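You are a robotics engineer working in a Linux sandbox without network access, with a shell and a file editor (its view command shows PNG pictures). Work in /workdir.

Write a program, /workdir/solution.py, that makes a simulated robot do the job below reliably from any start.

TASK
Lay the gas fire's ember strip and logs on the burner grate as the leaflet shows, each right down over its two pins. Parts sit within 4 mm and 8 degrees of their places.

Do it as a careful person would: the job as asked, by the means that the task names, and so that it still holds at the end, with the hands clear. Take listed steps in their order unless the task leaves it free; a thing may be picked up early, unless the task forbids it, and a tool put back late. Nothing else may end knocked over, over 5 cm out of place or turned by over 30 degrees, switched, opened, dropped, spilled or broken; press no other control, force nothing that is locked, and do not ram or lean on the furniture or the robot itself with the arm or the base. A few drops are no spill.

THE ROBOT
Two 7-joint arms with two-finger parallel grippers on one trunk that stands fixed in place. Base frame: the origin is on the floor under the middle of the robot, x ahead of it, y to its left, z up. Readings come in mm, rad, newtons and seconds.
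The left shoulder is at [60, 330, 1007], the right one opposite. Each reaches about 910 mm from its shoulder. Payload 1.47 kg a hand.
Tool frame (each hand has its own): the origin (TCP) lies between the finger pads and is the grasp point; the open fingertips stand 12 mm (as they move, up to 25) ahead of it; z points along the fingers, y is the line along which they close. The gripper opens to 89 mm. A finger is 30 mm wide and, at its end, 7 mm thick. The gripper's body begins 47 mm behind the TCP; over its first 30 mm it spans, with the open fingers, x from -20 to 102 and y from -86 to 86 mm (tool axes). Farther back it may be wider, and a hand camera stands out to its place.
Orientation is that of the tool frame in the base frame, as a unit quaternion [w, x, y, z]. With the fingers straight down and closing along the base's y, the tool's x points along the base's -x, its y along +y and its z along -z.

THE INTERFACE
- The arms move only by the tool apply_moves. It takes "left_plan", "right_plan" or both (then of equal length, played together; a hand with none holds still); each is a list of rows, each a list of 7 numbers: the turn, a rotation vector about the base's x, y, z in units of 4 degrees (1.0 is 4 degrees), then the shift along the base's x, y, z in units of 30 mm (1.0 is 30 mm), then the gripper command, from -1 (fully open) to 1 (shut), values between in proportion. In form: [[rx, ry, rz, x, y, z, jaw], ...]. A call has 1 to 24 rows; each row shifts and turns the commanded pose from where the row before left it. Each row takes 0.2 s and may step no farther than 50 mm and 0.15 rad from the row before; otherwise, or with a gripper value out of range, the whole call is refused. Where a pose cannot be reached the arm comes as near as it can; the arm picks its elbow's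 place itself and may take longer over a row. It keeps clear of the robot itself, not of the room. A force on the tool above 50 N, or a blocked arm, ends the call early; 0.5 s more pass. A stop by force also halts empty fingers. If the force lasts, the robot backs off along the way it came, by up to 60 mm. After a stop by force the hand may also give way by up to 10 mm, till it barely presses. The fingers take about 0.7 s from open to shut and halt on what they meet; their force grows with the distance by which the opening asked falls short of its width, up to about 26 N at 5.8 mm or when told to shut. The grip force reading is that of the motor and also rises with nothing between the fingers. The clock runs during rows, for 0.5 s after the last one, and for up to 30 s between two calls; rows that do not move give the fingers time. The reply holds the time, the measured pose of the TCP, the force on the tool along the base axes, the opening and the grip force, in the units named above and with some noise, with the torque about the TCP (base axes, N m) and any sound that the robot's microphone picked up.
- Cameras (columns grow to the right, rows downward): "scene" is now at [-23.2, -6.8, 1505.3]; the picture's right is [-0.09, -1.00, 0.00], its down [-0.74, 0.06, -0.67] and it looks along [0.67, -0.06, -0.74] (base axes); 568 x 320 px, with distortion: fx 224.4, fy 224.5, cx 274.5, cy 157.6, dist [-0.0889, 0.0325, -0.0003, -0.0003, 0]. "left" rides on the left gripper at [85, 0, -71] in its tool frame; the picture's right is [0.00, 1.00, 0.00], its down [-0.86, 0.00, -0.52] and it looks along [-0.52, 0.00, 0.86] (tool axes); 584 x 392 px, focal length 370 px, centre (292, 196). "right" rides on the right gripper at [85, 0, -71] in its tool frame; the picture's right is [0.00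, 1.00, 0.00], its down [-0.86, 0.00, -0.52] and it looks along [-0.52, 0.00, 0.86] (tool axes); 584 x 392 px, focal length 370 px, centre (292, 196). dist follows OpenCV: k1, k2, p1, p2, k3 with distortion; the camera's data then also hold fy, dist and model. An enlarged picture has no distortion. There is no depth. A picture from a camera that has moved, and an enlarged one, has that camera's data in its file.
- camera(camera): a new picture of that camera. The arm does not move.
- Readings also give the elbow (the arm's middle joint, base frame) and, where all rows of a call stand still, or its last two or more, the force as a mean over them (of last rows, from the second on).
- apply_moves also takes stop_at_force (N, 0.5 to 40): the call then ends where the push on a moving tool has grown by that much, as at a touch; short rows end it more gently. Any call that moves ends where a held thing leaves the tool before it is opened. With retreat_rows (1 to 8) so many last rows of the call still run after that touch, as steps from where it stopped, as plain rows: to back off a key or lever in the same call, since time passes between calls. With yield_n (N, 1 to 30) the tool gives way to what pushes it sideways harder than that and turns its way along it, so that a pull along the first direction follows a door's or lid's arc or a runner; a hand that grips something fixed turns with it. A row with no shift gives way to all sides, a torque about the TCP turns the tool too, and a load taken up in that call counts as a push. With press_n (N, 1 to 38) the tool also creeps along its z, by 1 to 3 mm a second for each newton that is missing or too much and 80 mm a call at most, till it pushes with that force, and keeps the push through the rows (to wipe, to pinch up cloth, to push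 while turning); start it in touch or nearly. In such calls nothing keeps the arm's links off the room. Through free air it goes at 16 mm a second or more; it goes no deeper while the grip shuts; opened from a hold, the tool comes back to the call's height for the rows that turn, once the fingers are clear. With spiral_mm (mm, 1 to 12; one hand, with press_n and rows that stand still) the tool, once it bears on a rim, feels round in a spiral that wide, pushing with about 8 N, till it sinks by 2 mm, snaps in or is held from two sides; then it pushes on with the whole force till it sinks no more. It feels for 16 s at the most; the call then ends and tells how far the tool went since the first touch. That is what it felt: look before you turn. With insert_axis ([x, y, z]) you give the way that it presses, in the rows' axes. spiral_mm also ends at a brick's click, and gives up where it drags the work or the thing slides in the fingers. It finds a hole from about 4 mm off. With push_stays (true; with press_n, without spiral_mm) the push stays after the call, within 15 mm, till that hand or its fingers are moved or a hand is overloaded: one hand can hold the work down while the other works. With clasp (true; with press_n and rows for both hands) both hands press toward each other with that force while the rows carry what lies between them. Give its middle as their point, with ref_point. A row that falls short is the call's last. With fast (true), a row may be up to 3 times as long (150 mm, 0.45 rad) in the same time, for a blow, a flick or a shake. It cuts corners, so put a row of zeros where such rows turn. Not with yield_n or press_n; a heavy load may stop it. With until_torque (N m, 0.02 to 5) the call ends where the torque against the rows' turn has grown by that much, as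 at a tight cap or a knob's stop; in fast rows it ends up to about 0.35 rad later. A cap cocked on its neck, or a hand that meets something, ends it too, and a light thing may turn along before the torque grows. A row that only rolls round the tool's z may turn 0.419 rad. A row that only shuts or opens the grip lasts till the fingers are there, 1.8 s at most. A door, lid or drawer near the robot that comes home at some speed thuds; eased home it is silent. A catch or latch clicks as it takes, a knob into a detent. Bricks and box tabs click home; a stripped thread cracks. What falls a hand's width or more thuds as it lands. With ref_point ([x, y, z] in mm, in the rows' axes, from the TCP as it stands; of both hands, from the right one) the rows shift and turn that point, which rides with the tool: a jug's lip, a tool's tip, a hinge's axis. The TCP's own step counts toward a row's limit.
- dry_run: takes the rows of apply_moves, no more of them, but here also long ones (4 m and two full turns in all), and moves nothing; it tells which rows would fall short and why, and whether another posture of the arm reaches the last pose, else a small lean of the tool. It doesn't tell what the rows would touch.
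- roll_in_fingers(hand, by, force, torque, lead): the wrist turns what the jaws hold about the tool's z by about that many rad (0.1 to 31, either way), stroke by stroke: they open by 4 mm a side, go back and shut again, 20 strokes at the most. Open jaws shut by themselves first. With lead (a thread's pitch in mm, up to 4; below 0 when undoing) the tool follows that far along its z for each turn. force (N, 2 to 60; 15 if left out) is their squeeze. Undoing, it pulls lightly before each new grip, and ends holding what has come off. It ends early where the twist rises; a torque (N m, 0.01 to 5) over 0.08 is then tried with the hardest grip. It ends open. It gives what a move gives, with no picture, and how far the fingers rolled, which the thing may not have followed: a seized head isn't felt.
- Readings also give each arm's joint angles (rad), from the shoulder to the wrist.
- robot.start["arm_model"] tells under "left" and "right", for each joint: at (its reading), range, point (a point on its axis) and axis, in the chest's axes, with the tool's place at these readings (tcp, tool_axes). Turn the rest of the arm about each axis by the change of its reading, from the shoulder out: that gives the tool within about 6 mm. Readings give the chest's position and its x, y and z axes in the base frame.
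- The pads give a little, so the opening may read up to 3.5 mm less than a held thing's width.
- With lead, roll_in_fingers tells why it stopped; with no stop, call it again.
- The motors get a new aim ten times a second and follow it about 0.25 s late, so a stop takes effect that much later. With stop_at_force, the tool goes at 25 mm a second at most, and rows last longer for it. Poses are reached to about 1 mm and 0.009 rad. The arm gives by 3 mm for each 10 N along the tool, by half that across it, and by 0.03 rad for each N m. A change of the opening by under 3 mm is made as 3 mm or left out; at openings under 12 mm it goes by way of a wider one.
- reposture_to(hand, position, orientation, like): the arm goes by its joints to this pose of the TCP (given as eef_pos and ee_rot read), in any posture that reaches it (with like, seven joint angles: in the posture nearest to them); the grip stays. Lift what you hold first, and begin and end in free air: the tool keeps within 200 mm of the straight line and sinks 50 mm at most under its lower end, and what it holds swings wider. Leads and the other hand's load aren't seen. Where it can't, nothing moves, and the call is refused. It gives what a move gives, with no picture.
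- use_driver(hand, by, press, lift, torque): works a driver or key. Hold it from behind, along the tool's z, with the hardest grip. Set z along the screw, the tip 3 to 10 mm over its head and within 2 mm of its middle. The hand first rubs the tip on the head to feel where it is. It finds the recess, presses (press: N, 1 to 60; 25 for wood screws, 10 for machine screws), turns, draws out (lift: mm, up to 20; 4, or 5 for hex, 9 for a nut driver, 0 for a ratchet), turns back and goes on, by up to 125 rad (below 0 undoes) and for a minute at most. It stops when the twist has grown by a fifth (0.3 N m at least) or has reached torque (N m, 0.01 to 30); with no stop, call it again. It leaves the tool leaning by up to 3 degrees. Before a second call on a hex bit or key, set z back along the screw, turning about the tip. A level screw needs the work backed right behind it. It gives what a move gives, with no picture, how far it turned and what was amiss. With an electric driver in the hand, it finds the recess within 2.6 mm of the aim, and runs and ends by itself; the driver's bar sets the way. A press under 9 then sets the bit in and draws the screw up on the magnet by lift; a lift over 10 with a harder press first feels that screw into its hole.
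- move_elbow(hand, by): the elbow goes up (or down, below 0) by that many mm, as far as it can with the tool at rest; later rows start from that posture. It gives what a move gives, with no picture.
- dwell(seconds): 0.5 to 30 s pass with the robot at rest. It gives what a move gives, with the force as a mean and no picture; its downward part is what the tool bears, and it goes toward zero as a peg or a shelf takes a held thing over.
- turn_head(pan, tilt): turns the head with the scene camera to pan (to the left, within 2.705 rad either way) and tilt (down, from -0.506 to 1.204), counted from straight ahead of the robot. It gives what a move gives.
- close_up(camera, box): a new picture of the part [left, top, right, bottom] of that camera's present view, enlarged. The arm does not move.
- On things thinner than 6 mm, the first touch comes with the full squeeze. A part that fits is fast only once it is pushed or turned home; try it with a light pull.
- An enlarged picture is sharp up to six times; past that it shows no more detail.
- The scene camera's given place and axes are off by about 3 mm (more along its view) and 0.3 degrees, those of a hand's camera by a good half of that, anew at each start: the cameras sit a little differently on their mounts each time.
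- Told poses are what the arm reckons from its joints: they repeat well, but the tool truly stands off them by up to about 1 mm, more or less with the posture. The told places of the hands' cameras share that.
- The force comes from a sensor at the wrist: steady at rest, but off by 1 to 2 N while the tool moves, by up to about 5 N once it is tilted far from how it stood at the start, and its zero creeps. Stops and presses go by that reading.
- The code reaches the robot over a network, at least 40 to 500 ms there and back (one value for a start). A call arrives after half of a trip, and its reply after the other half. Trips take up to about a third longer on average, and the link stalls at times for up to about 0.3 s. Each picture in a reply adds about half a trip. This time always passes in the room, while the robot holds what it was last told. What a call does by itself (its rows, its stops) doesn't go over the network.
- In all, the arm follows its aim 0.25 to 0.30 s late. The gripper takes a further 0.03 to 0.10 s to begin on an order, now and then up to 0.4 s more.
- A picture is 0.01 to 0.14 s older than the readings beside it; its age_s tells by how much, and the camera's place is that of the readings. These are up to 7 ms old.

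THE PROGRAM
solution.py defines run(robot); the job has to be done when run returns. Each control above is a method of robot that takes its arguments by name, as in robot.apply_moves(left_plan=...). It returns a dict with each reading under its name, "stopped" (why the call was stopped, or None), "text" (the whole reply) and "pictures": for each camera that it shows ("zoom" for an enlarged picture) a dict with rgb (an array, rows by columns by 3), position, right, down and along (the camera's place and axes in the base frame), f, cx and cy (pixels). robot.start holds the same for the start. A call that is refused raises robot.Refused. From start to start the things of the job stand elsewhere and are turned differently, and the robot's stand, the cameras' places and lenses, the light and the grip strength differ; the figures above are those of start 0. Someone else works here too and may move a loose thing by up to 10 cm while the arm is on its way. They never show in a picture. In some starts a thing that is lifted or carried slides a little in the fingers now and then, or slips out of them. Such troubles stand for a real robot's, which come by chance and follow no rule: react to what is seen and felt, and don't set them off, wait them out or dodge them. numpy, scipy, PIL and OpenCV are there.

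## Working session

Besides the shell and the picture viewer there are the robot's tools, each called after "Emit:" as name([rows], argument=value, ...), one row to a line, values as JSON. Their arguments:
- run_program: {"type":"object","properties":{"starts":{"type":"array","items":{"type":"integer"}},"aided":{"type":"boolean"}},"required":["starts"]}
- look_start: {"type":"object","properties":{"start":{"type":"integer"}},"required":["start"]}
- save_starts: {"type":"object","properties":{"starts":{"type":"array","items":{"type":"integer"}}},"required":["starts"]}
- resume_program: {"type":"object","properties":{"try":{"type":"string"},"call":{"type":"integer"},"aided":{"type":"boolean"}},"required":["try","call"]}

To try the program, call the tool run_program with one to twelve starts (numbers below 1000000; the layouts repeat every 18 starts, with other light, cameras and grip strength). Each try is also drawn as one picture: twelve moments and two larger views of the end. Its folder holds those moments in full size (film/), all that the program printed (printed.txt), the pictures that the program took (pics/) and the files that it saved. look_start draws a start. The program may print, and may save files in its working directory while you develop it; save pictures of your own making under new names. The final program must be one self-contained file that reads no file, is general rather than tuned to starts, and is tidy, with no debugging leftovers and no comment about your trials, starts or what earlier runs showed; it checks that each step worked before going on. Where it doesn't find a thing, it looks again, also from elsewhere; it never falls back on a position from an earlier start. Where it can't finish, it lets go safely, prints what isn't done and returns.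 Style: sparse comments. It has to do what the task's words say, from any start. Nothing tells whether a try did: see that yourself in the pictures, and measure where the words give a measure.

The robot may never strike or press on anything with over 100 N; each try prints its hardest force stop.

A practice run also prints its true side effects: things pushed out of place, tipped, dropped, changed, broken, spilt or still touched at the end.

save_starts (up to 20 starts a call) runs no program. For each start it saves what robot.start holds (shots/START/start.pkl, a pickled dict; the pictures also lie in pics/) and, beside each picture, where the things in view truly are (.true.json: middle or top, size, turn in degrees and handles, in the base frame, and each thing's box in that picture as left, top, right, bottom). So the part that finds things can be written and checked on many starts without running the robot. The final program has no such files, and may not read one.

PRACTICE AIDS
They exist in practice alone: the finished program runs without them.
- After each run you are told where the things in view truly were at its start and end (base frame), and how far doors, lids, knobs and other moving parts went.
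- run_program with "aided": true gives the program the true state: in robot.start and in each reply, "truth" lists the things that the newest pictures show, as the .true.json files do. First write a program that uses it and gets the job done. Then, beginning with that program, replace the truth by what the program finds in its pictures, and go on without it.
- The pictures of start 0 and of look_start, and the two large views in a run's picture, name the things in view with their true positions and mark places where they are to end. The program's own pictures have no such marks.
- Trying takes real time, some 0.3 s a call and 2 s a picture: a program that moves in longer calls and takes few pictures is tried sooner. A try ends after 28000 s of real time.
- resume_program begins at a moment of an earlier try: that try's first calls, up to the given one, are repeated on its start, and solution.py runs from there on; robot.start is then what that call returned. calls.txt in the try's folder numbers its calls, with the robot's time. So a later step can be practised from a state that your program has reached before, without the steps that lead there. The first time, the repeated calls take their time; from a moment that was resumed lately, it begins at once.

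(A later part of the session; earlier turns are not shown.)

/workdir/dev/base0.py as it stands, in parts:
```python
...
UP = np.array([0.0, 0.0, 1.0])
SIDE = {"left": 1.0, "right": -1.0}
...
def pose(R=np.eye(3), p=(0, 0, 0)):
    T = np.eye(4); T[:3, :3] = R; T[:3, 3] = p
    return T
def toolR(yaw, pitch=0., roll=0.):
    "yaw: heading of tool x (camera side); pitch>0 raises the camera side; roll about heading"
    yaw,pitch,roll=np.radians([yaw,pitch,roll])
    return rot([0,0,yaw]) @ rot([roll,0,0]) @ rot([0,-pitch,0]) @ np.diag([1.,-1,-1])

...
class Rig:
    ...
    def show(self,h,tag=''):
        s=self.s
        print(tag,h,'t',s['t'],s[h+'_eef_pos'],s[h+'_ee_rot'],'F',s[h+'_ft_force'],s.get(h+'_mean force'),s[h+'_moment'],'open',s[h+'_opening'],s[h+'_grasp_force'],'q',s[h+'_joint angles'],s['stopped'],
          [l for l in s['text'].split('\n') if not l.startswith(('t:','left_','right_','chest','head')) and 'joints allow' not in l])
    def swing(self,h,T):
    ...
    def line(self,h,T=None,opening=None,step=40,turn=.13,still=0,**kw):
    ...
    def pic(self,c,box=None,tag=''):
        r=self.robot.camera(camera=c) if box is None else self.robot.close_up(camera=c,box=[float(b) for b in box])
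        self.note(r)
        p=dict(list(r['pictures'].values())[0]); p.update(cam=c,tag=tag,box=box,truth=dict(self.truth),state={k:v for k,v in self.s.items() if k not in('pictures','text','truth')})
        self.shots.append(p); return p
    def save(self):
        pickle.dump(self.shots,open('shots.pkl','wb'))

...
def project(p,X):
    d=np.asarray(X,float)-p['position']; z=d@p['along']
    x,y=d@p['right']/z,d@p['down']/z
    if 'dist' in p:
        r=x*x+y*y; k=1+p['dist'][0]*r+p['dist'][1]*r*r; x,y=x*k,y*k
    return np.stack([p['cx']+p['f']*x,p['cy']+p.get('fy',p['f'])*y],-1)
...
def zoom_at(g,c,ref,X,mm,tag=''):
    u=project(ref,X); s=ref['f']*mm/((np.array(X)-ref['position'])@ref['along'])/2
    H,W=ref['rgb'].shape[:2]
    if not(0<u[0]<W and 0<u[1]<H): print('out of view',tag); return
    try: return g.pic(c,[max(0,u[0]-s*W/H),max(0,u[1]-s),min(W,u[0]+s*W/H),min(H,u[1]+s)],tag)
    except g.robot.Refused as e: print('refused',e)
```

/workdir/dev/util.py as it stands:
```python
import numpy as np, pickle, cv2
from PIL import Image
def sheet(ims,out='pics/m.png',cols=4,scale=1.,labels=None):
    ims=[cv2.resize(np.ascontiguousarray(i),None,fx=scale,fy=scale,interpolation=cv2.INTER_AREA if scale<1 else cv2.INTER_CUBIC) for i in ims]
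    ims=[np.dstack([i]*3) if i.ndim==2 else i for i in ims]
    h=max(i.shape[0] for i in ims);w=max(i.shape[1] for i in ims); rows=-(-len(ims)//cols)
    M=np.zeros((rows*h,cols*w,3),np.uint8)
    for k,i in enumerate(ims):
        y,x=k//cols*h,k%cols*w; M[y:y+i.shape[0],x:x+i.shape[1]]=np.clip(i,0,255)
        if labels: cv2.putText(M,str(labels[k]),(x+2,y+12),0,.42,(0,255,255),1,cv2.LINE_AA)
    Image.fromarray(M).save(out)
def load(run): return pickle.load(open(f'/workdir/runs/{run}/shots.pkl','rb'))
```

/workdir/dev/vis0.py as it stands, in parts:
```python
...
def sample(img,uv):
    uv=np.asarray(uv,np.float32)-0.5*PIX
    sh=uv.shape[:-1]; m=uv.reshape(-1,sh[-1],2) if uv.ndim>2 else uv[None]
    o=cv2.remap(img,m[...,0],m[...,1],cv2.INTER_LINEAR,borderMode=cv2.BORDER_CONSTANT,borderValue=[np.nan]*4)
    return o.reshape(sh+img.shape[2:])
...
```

Emit:
run_program(starts=[27,29,30,31,32,33,34,35], aided=true)

```text
start 27: the program ran to its end; ended at 9 s after 14 calls; force stops 0; side effects: none; picture: runs/008_start27/film.png
truly, at the start (base frame, mm): burner grate middle [677.0, -119.0, 778.0], turned 86.0 degrees; ember strip middle [748.0, 220.0, 751.0], turned 6.0 degrees; long oak log middle [748.0, 131.0, 773.0], turned -1.0 degrees; charred log middle [664.0, -643.0, 773.0], turned 156.0 degrees; split log middle [635.0, -361.0, 773.0], turned -1.0 degrees; birch log middle [640.0, -510.0, 767.0], turned -39.0 degrees; grey log middle [681.0, 300.0, 767.0], turned -5.0 degrees; thin branch middle [908.0, -516.0, 753.0], turned 179.0 degrees
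truly, at the end (base frame, mm): burner grate middle [677.0, -119.0, 778.0], turned 86.0 degrees; ember strip middle [748.0, 220.0, 751.0], turned 6.0 degrees; long oak log middle [748.0, 131.0, 773.0], turned -1.0 degrees; charred log middle [664.0, -643.0, 773.0], turned 156.0 degrees; split log middle [635.0, -361.0, 773.0], turned -1.0 degrees; birch log middle [640.0, -510.0, 767.0], turned -39.0 degrees; grey log middle [681.0, 300.0, 767.0], turned -5.0 degrees; thin branch middle [908.0, -516.0, 753.0], turned 179.0 degrees
refused it found no way there; nothing moved [-0.8  -2.46  1.59  2.68 -0.6   0.21  2.57] 8.610142408127408e-13
refused it found no way there; nothing moved [ 0.44  0.16  0.39  2.67  3.89  2.36 -2.03] 8.775266767134095e-13

start 29: the program ran to its end; ended at 9 s after 12 calls; force stops 0; side effects: none; picture: runs/008_start29/film.png
truly, at the start (base frame, mm): burner grate middle [663.0, -162.0, 778.0], turned -89.0 degrees; ember strip middle [777.0, 201.0, 751.0], turned 6.0 degrees; long oak log middle [712.0, 102.0, 773.0], turned 1.0 degrees; charred log middle [650.0, -626.0, 773.0], turned 21.0 degrees; split log middle [625.0, -420.0, 773.0], turned -1.0 degrees; birch log middle [603.0, -521.0, 767.0], turned -9.0 degrees; grey log middle [703.0, 346.0, 767.0], turned 36.0 degrees; thin branch middle [882.0, -516.0, 753.0], turned -99.0 degrees
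truly, at the end (base frame, mm): burner grate middle [663.0, -162.0, 778.0], turned -89.0 degrees; ember strip middle [777.0, 201.0, 751.0], turned 6.0 degrees; long oak log middle [712.0, 102.0, 773.0], turned 1.0 degrees; charred log middle [650.0, -626.0, 773.0], turned 21.0 degrees; split log middle [625.0, -420.0, 773.0], turned -1.0 degrees; birch log middle [603.0, -521.0, 767.0], turned -9.0 degrees; grey log middle [703.0, 346.0, 767.0], turned 36.0 degrees; thin branch middle [882.0, -516.0, 753.0], turned -99.0 degrees

start 30: the program ran to its end; ended at 12 s after 12 calls; force stops 0; side effects: none; picture: runs/008_start30/film.png
truly, at the start (base frame, mm): burner grate middle [708.0, -103.0, 778.0], turned -84.0 degrees; ember strip middle [668.0, 255.0, 751.0], turned 6.0 degrees; long oak log middle [710.0, 145.0, 773.0], turned 0.0 degrees; charred log middle [633.0, -613.0, 773.0], turned -18.0 degrees; split log middle [735.0, -348.0, 773.0], turned 1.0 degrees; birch log middle [618.0, -453.0, 767.0], turned 174.0 degrees; grey log middle [648.0, 421.0, 767.0], turned 125.0 degrees; thin branch middle [854.0, -489.0, 753.0], turned 176.0 degrees
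truly, at the end (base frame, mm): burner grate middle [708.0, -103.0, 778.0], turned -84.0 degrees; ember strip middle [668.0, 255.0, 751.0], turned 6.0 degrees; long oak log middle [710.0, 145.0, 773.0], turned 0.0 degrees; charred log middle [633.0, -613.0, 773.0], turned -18.0 degrees; split log middle [735.0, -348.0, 773.0], turned 1.0 degrees; birch log middle [618.0, -453.0, 767.0], turned 174.0 degrees; grey log middle [648.0, 421.0, 767.0], turned 125.0 degrees; thin branch middle [854.0, -489.0, 753.0], turned 176.0 degrees

start 31: the program ran to its end; ended at 11 s after 12 calls; force stops 0; side effects: none; picture: runs/008_start31/film.png
truly, at the start (base frame, mm): burner grate middle [737.0, -179.0, 778.0], turned -175.0 degrees; ember strip middle [694.0, 134.0, 751.0], turned 10.0 degrees; long oak log middle [726.0, 44.0, 773.0], turned -2.0 degrees; charred log middle [690.0, -659.0, 773.0], turned 175.0 degrees; split log middle [655.0, -456.0, 773.0], turned 175.0 degrees; birch log middle [632.0, -545.0, 767.0], turned 6.0 degrees; grey log middle [600.0, 215.0, 767.0], turned 6.0 degrees; thin branch middle [838.0, -560.0, 753.0], turned 102.0 degrees
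truly, at the end (base frame, mm): burner grate middle [737.0, -179.0, 778.0], turned -175.0 degrees; ember strip middle [694.0, 134.0, 751.0], turned 10.0 degrees; long oak log middle [726.0, 44.0, 773.0], turned -2.0 degrees; charred log middle [690.0, -659.0, 773.0], turned 175.0 degrees; split log middle [655.0, -456.0, 773.0], turned 175.0 degrees; birch log middle [632.0, -545.0, 767.0], turned 6.0 degrees; grey log middle [600.0, 215.0, 767.0], turned 6.0 degrees; thin branch middle [838.0, -560.0, 753.0], turned 102.0 degrees

start 32: the program ran to its end; ended at 10 s after 12 calls; force stops 0; side effects: none; picture: runs/008_start32/film.png
truly, at the start (base frame, mm): burner grate middle [742.0, -118.0, 778.0], turned -6.0 degrees; ember strip middle [715.0, 241.0, 751.0], turned 4.0 degrees; long oak log middle [752.0, 129.0, 773.0], turned 12.0 degrees; charred log middle [593.0, -599.0, 773.0], turned -47.0 degrees; split log middle [626.0, -330.0, 773.0], turned -14.0 degrees; birch log middle [610.0, -425.0, 767.0], turned -5.0 degrees; grey log middle [750.0, 385.0, 767.0], turned 85.0 degrees; thin branch middle [903.0, -485.0, 753.0], turned -174.0 degrees
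truly, at the end (base frame, mm): burner grate middle [742.0, -118.0, 778.0], turned -6.0 degrees; ember strip middle [715.0, 241.0, 751.0], turned 4.0 degrees; long oak log middle [752.0, 129.0, 773.0], turned 12.0 degrees; charred log middle [593.0, -599.0, 773.0], turned -47.0 degrees; split log middle [626.0, -330.0, 773.0], turned -14.0 degrees; birch log middle [610.0, -425.0, 767.0], turned -5.0 degrees; grey log middle [750.0, 385.0, 767.0], turned 85.0 degrees; thin branch middle [903.0, -485.0, 753.0], turned -174.0 degrees

start 33: the program ran to its end; ended at 13 s after 12 calls; force stops 0; side effects: none; picture: runs/008_start33/film.png
truly, at the start (base frame, mm): burner grate middle [652.0, -153.0, 778.0], turned -92.0 degrees; ember strip middle [704.0, 186.0, 751.0], turned 0.0 degrees; long oak log middle [710.0, 99.0, 773.0], turned -1.0 degrees; charred log middle [645.0, -679.0, 773.0], turned -125.0 degrees; split log middle [720.0, -420.0, 773.0], turned 1.0 degrees; birch log middle [623.0, -549.0, 767.0], turned 1.0 degrees; grey log middle [694.0, 297.0, 767.0], turned 57.0 degrees; thin branch middle [815.0, -260.0, 753.0], turned 92.0 degrees
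truly, at the end (base frame, mm): burner grate middle [652.0, -153.0, 778.0], turned -92.0 degrees; ember strip middle [704.0, 186.0, 751.0], turned 0.0 degrees; long oak log middle [710.0, 99.0, 773.0], turned -1.0 degrees; charred log middle [645.0, -679.0, 773.0], turned -125.0 degrees; split log middle [720.0, -420.0, 773.0], turned 1.0 degrees; birch log middle [623.0, -549.0, 767.0], turned 1.0 degrees; grey log middle [694.0, 297.0, 767.0], turned 57.0 degrees; thin branch middle [815.0, -260.0, 753.0], turned 92.0 degrees

start 34: the program ran to its end; ended at 12 s after 12 calls; force stops 0; side effects: none; picture: runs/008_start34/film.png
truly, at the start (base frame, mm): burner grate middle [700.0, -109.0, 778.0], turned -89.0 degrees; ember strip middle [733.0, 240.0, 751.0], turned 2.0 degrees; long oak log middle [750.0, 147.0, 773.0], turned -6.0 degrees; charred log middle [753.0, -577.0, 773.0], turned 86.0 degrees; split log middle [641.0, -358.0, 773.0], turned 176.0 degrees; birch log middle [716.0, -455.0, 767.0], turned 0.0 degrees; grey log middle [713.0, 334.0, 767.0], turned -33.0 degrees; thin branch middle [878.0, -368.0, 753.0], turned 180.0 degrees
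truly, at the end (base frame, mm): burner grate middle [700.0, -109.0, 778.0], turned -89.0 degrees; ember strip middle [733.0, 240.0, 751.0], turned 2.0 degrees; long oak log middle [750.0, 147.0, 773.0], turned -6.0 degrees; charred log middle [753.0, -577.0, 773.0], turned 86.0 degrees; split log middle [641.0, -358.0, 773.0], turned 176.0 degrees; birch log middle [716.0, -455.0, 767.0], turned 0.0 degrees; grey log middle [713.0, 334.0, 767.0], turned -33.0 degrees; thin branch middle [878.0, -368.0, 753.0], turned 180.0 degrees

start 35: the program ran to its end; ended at 13 s after 12 calls; force stops 0; side effects: none; picture: runs/008_start35/film.png
truly, at the start (base frame, mm): burner grate middle [711.0, -165.0, 778.0], turned -94.0 degrees; ember strip middle [688.0, 211.0, 751.0], turned 176.0 degrees; long oak log middle [723.0, 87.0, 773.0], turned -2.0 degrees; charred log middle [567.0, -598.0, 773.0], turned 93.0 degrees; split log middle [663.0, -417.0, 773.0], turned 4.0 degrees; birch log middle [671.0, -564.0, 767.0], turned -88.0 degrees; grey log middle [712.0, 324.0, 767.0], turned -56.0 degrees; thin branch middle [837.0, -584.0, 753.0], turned 55.0 degrees
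truly, at the end (base frame, mm): burner grate middle [711.0, -165.0, 778.0], turned -94.0 degrees; ember strip middle [688.0, 211.0, 751.0], turned 176.0 degrees; long oak log middle [723.0, 87.0, 773.0], turned -2.0 degrees; charred log middle [567.0, -598.0, 773.0], turned 93.0 degrees; split log middle [663.0, -417.0, 773.0], turned 4.0 degrees; birch log middle [671.0, -564.0, 767.0], turned -88.0 degrees; grey log middle [712.0, 324.0, 767.0], turned -56.0 degrees; thin branch middle [837.0, -584.0, 753.0], turned 55.0 degrees
```

```bash
cd /workdir
cat > dev/a3.py <<'EOF'
from vis0 import *
import glob
def mosaic(tiles,z,s=2.):
    X=np.stack(np.broadcast_arrays(np.arange(1100,400,-s)[:,None],np.arange(700,-900,-s)[None],z),-1)
    acc=np.zeros(X.shape,np.float32);n=np.zeros(X.shape,np.float32)
    for p in tiles:
        I=sample(cv2.GaussianBlur(p['rgb'].astype(np.float32),(0,0),.7),project(p,X)); n+=np.isfinite(I);acc+=np.nan_to_num(I)
    return acc/np.maximum(n,1)
runs=sorted(glob.glob('runs/00[78]_start*'),key=lambda r:int(r.split('start')[1])%18)
if __name__=='__main__':
    ims=[];T={}
    for k,r in enumerate(runs):
        S=load(r[5:]); ims.append(mosaic([s for s in S if s['tag']=='tile'],740)); t=S[-1]['truth']; T[k]=t
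        print(k,t.get('leaflet'),[n for n in t if 'log' not in n])
    pickle.dump(T,open('dev/truth.pkl','wb'))
    sheet(ims,cols=3,scale=.72,labels=list(range(18)))
EOF
python3 dev/a3.py | head -4
```

```text
0 None ['burner grate', 'ember strip', 'thin branch']
1 None ['burner grate', 'ember strip', 'thin branch']
2 None ['burner grate', 'ember strip', 'thin branch']
3 None ['burner grate', 'ember strip', 'thin branch']
```

View /workdir/pics/m.png

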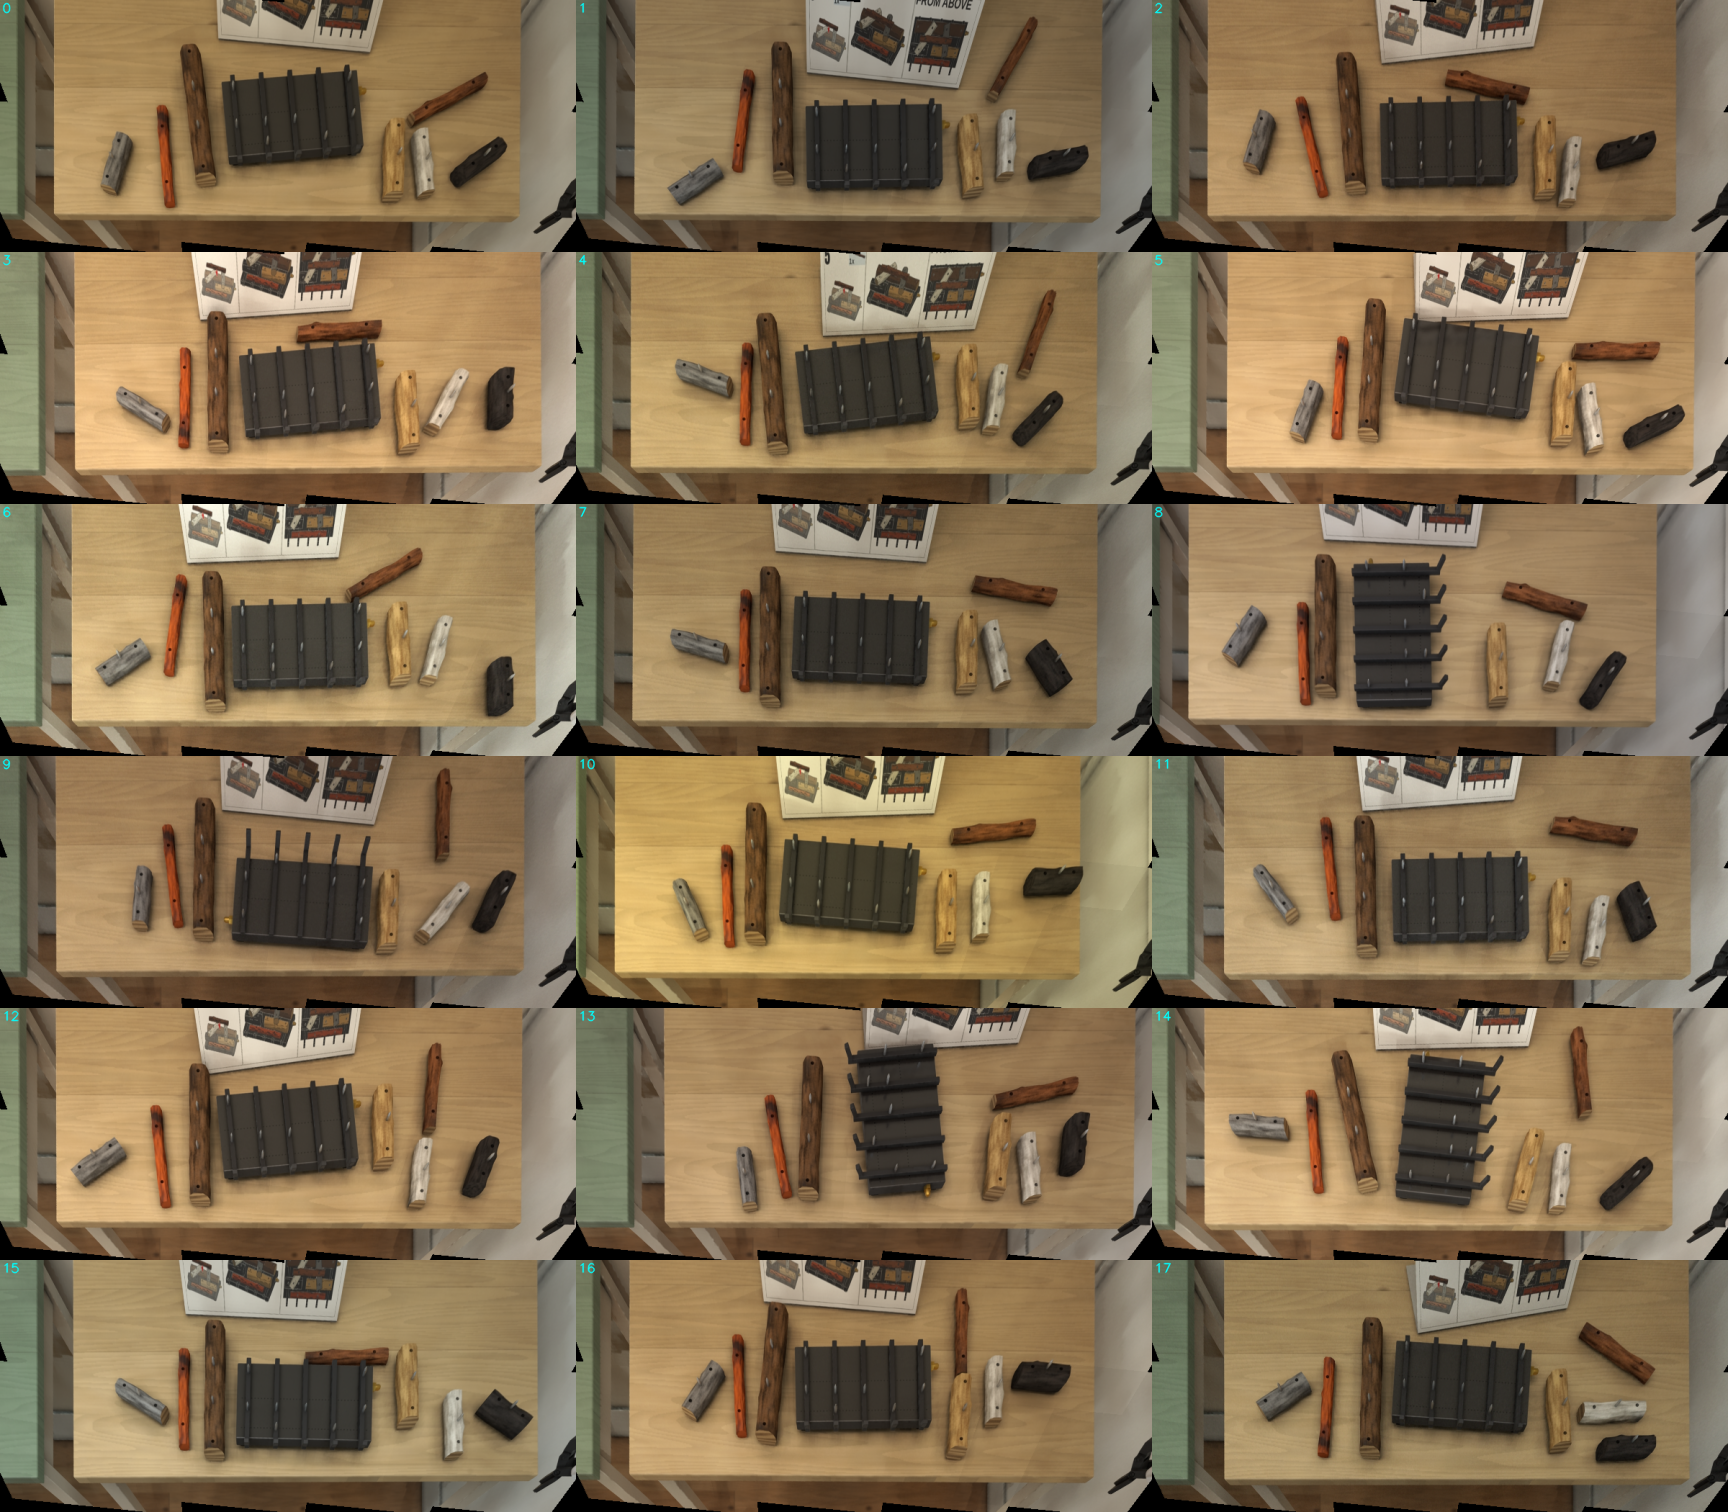

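```bash
cd /workdir; cat > dev/e4.py <<'EOF'
def run(robot):
    g=Rig(robot); show=g.show; g.show=lambda *a:None
    park={h:pose(toolR(SIDE[h]*50,5),[260,SIDE[h]*560,1020]) for h in SIDE}
    for h in SIDE: g.swing(h,park[h])
    g.swing('left',pose(toolR(-90,105),[480,120,1000]))
    p=np.array([480,-330,1020.])
    for yaw,ops in ((-90,(88,60,38,0)),(0,(50,))):
        g.swing('right',pose(toolR(yaw),p)); ref=g.pic('left')
        for o in ops:
            g.line('right',opening=o,still=2); show('right'); zoom_at(g,'left',ref,p+UP*70,240,'grip'); zoom_at(g,'left',ref,p+UP*20,110,'grip')
    g.save()
    g.swing('left',park['left'])
    r=robot.dry_run(right_plan=[[0,0,0,0,0,0,0]]); print([t for t in r['truth'] if 'log' not in t['name']])
EOF
cat dev/base0.py dev/e4.py > solution.py
```

```text
(no output)
```

Emit:
run_program(starts=[3], aided=true)

```text
start 3: the program ran to its end; ended at 34 s after 24 calls; force stops 0; side effects: none; picture: runs/009_start3/film.png
truly, at the start (base frame, mm): burner grate middle [671.0, -164.0, 778.0], turned -85.0 degrees; ember strip middle [685.0, 187.0, 751.0], turned 179.0 degrees; long oak log middle [710.0, 95.0, 773.0], turned 0.0 degrees; charred log middle [663.0, -663.0, 773.0], turned 179.0 degrees; split log middle [626.0, -413.0, 773.0], turned 3.0 degrees; birch log middle [661.0, -522.0, 767.0], turned -28.0 degrees; grey log middle [649.0, 298.0, 767.0], turned 57.0 degrees; thin branch middle [864.0, -233.0, 753.0], turned -87.0 degrees
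truly, at the end (base frame, mm): burner grate middle [671.0, -164.0, 778.0], turned -85.0 degrees; ember strip middle [685.0, 187.0, 751.0], turned 179.0 degrees; long oak log middle [710.0, 95.0, 773.0], turned 0.0 degrees; charred log middle [663.0, -663.0, 773.0], turned 179.0 degrees; split log middle [626.0, -413.0, 773.0], turned 3.0 degrees; birch log middle [661.0, -522.0, 767.0], turned -28.0 degrees; grey log middle [649.0, 298.0, 767.0], turned 57.0 degrees; thin branch middle [864.0, -233.0, 753.0], turned -87.0 degrees
 right t 16.4 [480.2, -330.2, 1020.5] [-0.002, -0.707, 0.707, -0.001] F [0.0, 0.3, -0.1] [0.03, 0.27, -0.09] [-0.04, 0.0, 0.02] open 88.9 0.1 q [-0.014, -0.192, 0.014, 2.093, -0.002, 1.244, 1.571] None []
 right t 18.9 [480.2, -330.2, 1020.5] [-0.002, -0.707, 0.707, -0.001] F [0.2, 0.2, -0.1] [0.08, 0.29, -0.11] [-0.02, 0.03, 0.02] open 60.1 0.0 q [-0.014, -0.192, 0.014, 2.093, -0.002, 1.244, 1.573] None []
 right t 21.2 [480.2, -330.3, 1020.5] [-0.002, -0.707, 0.707, -0.001] F [0.2, 0.5, 0.1] [0.12, 0.29, -0.09] [-0.07, 0.02, 0.02] open 38.1 0.0 q [-0.014, -0.192, 0.014, 2.093, -0.002, 1.244, 1.573] None []
 right t 23.8 [480.2, -330.2, 1020.5] [-0.002, -0.707, 0.707, -0.001] F [0.1, 0.2, -0.1] [0.13, 0.27, -0.12] [-0.02, 0.02, 0.02] open 0.0 21.9 q [-0.014, -0.192, 0.014, 2.093, -0.002, 1.244, 1.571] None []
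 right t 29.4 [480.2, -329.9, 1020.4] [0.001, 1.0, 0.0, -0.001] F [0.3, 0.1, -0.3] [0.22, 0.18, -0.14] [0.0, 0.04, 0.01] open 49.9 0.1 q [0.026, -0.192, -0.024, 2.093, -0.007, 1.243, 0.005] None []
[{'name': 'burner grate', 'centre': [671.0, -164.0, 778.0], 'size': [384.0, 241.0, 76.0], 'yaw': -85.0, 'tilt': 0, 'foot_top_z': [740.0, 816.0]}, {'name': 'ember strip', 'centre': [685.0, 187.0, 751.0], 'size': [260.0, 28.0, 22.0], 'yaw': 179.0, 'tilt': 0, 'foot_top_z': [740.0, 762.0]}, {'name': 'thin branch', 'centre': [864.0, -233.0, 753.0], 'size': [225.0, 29.0, 26.0], 'yaw': -87.0, 'tilt': 0, 'foot_top_z': [740.0, 766.0]}]
```

```bash
cd /workdir; cat > dev/a4.py <<'EOF'
from vis0 import *
S=[s for s in load('009_start3') if s['tag']=='grip']; ims=[]
for k,lim,s in ((2,(-110,110,-30,190),.4),(3,(-55,55,-30,80),.2),(5,(-55,55,-30,80),.2),(8,(-80,140,-30,190),.4),(9,(-40,70,-30,80),.2),(7,(-55,55,-30,80),.2)):
    p=S[k]; a=np.arange(lim[0],lim[1],s); b=np.arange(lim[3],lim[2],-s)
    X=np.array(p['state']['right_eef_pos'])+np.stack(np.broadcast_arrays(a[None],10. if k<8 else 25.,b[:,None]),-1)
    im=np.nan_to_num(sample(p['rgb'].astype(np.float32),project(p,X))); im=(255*(im/255)**.6).astype(np.uint8)
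    st=int(50*s)
    for v in range(-200,200,st):
        x=int((v-lim[0])/s);y=int((lim[3]-v)/s)
        if 0<=x<im.shape[1]: im[::3,x]=[255,0,0]; cv2.putText(im,str(v),(x,10),0,.35,(0,0,255))
        if 0<=y<im.shape[0]: im[y,::3]=[255,0,0]; cv2.putText(im,str(v),(0,y),0,.35,(0,0,255))
    ims.append(im)
sheet(ims,cols=3)
EOF
python3 dev/a4.py
```

```text
(no output)
```

View /workdir/pics/m.png

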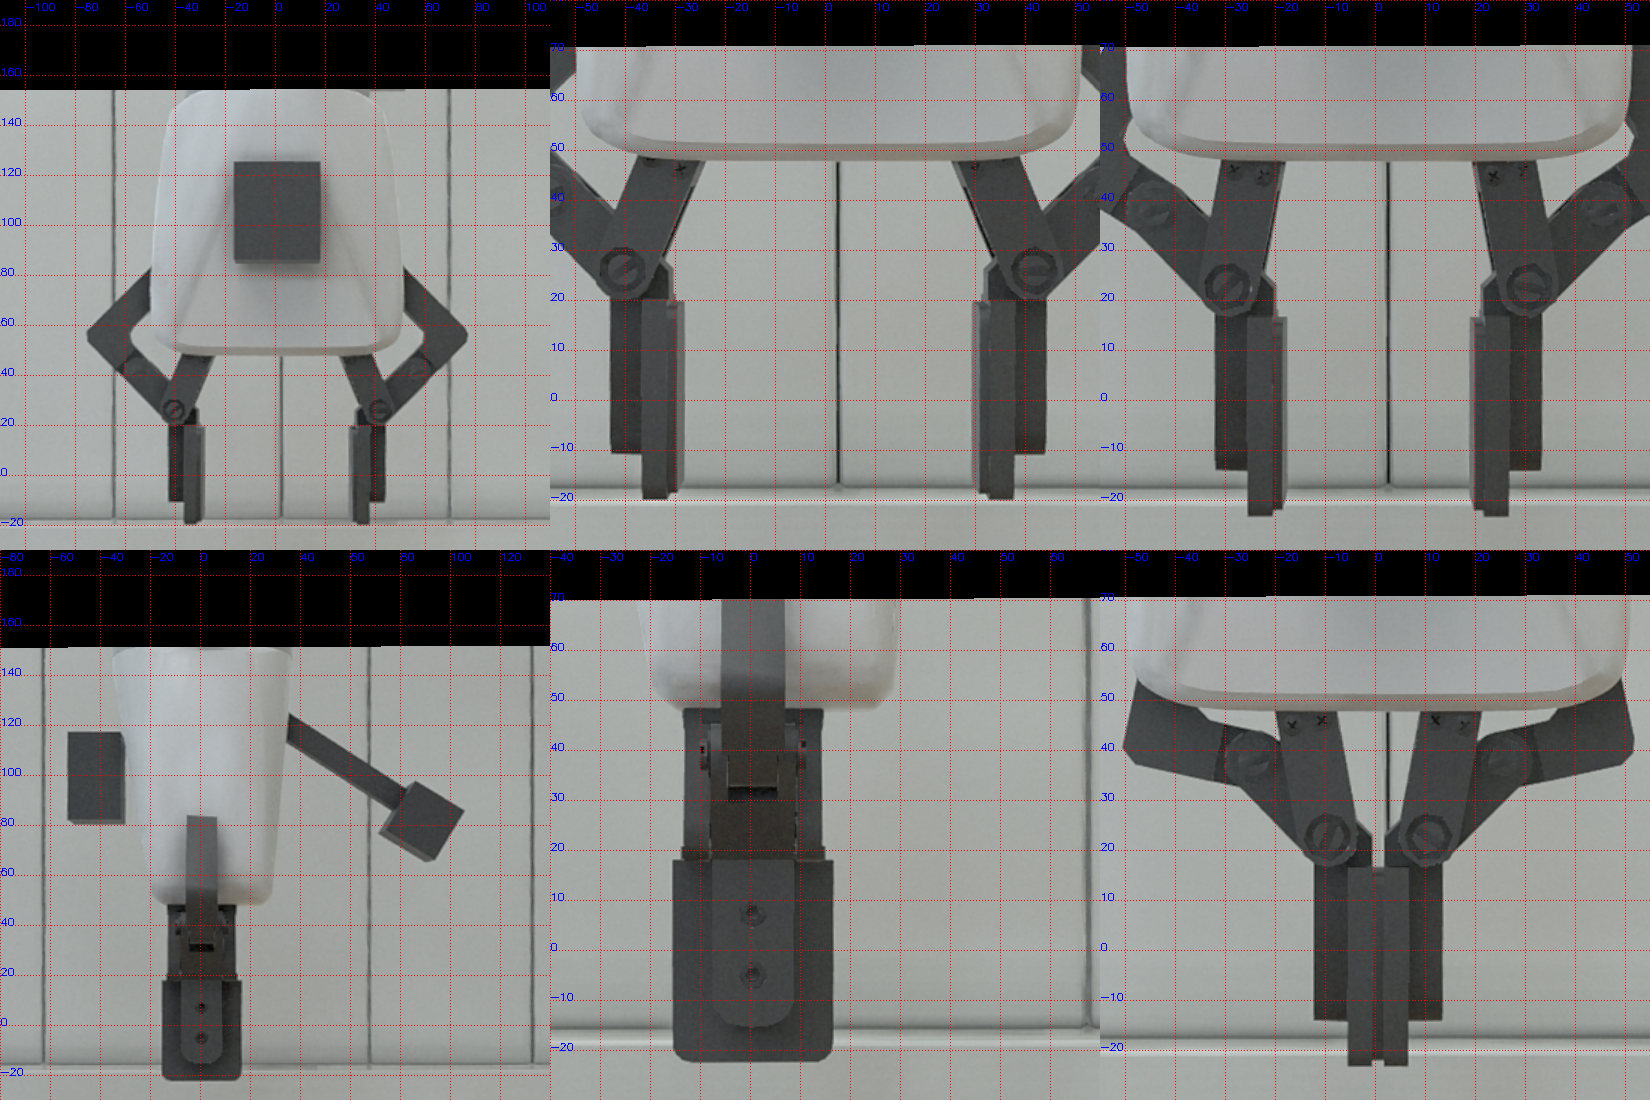

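```bash
cd /workdir
cat > dev/a5.py <<'EOF'
from a3 import *
np.set_printoptions(precision=2,suppress=True,linewidth=170)
T=pickle.load(open('dev/truth.pkl','rb'))
H={'ember strip':22,'long oak log':48,'charred log':48,'split log':48,'birch log':36,'grey log':36,'thin branch':26,'burner grate':80}
def feats(I):
    l=np.log(I+6); return np.dstack([l[...,1],l[...,0]-l[...,1],l[...,1]-l[...,2]])
X,Y=np.meshgrid(np.arange(1100,400,-2.),np.arange(700,-900,-2.),indexing='ij')
st={n:[] for n in list(H)+['table','shadow']}
for k,r in enumerate(runs):
    tiles=[s for s in load(r[5:]) if s['tag']=='tile']
    F=feats(mosaic(tiles,740)); core=(X>520)&(X<1000)&(Y>-680)&(Y<450)
    u,v=(X-750)/300,Y/600; A=np.dstack([u*0+1,u,v,u*u,u*v,v*v]); base=np.median(F[core],0)
    for i in range(3):
        m=core&(np.abs(F-base)<[.25,.05,.07]).all(2); base=A@np.linalg.lstsq(A[m],F[m],rcond=None)[0]
    print(k,np.exp(base[175,400,0]).round(),base[175,400,1:],end=' | ')
    st['table'].append((F-base)[m][::50])
    for n,h in H.items():
        t=T[k][n]; a=np.radians(t['yaw']); dx,dy=X-t['centre'][0],Y-t['centre'][1]
        u,v=dx*np.cos(a)+dy*np.sin(a),-dx*np.sin(a)+dy*np.cos(a)
        D=(feats(mosaic(tiles,740+h/2))-base)[(abs(u)<t['size'][0]/2-20)&(abs(v)<t['size'][1]*.35)]
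        st[n].append(D)
        if n in('split log','ember strip','thin branch','grey log'): print(np.median(D,0),end='')
    print()
for n,v in st.items():
    if v:
        a=np.concatenate(v); m=np.array([np.median(x,0) for x in v]); print(n,np.median(a,0),a.std(0),'between',m.std(0),np.corrcoef(a.T)[[0,0,1],[1,2,2]])
EOF
python3 dev/a5.py
```

```text
0 131.0 [0.2  0.41] | [-0.76  0.57  0.37][-0.04  0.06  0.15][-0.49 -0.1  -0.23][-0.76  0.31  0.15]
1 114.0 [0.18 0.32] | [-0.62  0.53  0.24][0.01 0.06 0.14][-0.41 -0.11 -0.26][-0.69  0.26  0.1 ]
2 115.0 [0.23 0.37] | [-0.64  0.56  0.34][0.02 0.06 0.14][-0.41 -0.1  -0.25][-0.89  0.3   0.16]
3 154.0 [0.23 0.38] | [-0.64  0.55  0.34][-0.01  0.06  0.14][-0.28 -0.12 -0.25][-0.78  0.3   0.13]
4 125.0 [0.2 0.4] | [-0.73  0.57  0.35][0.03 0.07 0.14][-0.25 -0.13 -0.26][-0.7   0.27  0.14]
5 151.0 [0.22 0.37] | [-0.63  0.54  0.32][-0.02  0.06  0.15][-0.36 -0.11 -0.23][-0.68  0.3   0.13]
6 150.0 [0.18 0.37] | [-0.83  0.57  0.35][-0.    0.06  0.14][-0.36 -0.11 -0.23][-0.67  0.29  0.13]
7 124.0 [0.19 0.36] | [-0.68  0.56  0.33][-0.02  0.07  0.14][-0.3  -0.13 -0.26][-0.68  0.28  0.13]
8 143.0 [0.18 0.29] | [-0.76  0.56  0.31][-0.09  0.08  0.14][-0.44 -0.11 -0.24][-0.76  0.29  0.13]
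9 121.0 [0.22 0.34] | [-0.65  0.56  0.34][-0.02  0.06  0.14][-0.38 -0.11 -0.25][-0.77  0.28  0.13]
10 146.0 [0.2  0.53] | [-0.61  0.54  0.33][-0.02  0.06  0.15][-0.28 -0.11 -0.25][-0.65  0.28  0.14]
11 133.0 [0.18 0.33] | [-0.75  0.57  0.34][0.02 0.06 0.14][-0.34 -0.11 -0.25][-0.67  0.28  0.12]
12 146.0 [0.21 0.37] | [-0.64  0.55  0.32][-0.05  0.06  0.13][-0.48 -0.1  -0.23][-0.73  0.29  0.12]
13 131.0 [0.21 0.34] | [-0.69  0.56  0.35][-0.03  0.06  0.14][-0.44 -0.1  -0.24][-0.78  0.29  0.15]
14 147.0 [0.19 0.35] | [-0.83  0.56  0.36][0.   0.06 0.14][-0.26 -0.12 -0.25][-0.71  0.3   0.11]
15 146.0 [0.14 0.32] | [-0.72  0.56  0.34][-0.07  0.07  0.14][-0.28 -0.13 -0.25][-0.82  0.29  0.11]
16 123.0 [0.22 0.39] | [-0.77  0.57  0.37][-0.01  0.06  0.14][-0.43 -0.1  -0.24][-0.64  0.29  0.12]
17 125.0 [0.16 0.35] | [-0.72  0.57  0.35][-0.05  0.07  0.14][-0.36 -0.11 -0.26][-0.66  0.28  0.12]
ember strip [-0.69  0.56  0.34] [0.29 0.1  0.16] between [0.07 0.01 0.03] [-0.06  0.28  0.81]
long oak log [-0.74  0.15  0.06] [0.19 0.04 0.06] between [0.03 0.01 0.01] [-0.36 -0.27  0.89]
charred log [-1.1  -0.08 -0.24] [0.18 0.02 0.02] between [0.06 0.01 0.01] [-0.38 -0.28  0.14]
split log [-0.02  0.06  0.14] [0.15 0.03 0.04] between [0.03 0.   0.  ] [-0.65 -0.34  0.79]
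birch log [ 0.26 -0.13 -0.23] [0.17 0.01 0.02] between [0.04 0.01 0.01] [-0.65 -0.63  0.77]
grey log [-0.37 -0.11 -0.25] [0.2  0.02 0.02] between [0.07 0.01 0.01] [-0.67 -0.54  0.77]
thin branch [-0.71  0.29  0.13] [0.21 0.05 0.06] between [0.07 0.01 0.01] [-0.37 -0.22  0.75]
burner grate [-0.86 -0.12 -0.23] [0.21 0.02 0.05] between [0.05 0.01 0.  ] [0.15 0.39 0.72]
table [ 0.01 -0.   -0.  ] [0.08 0.01 0.01] between [0. 0. 0.] [-0.65 -0.06  0.3 ]
```

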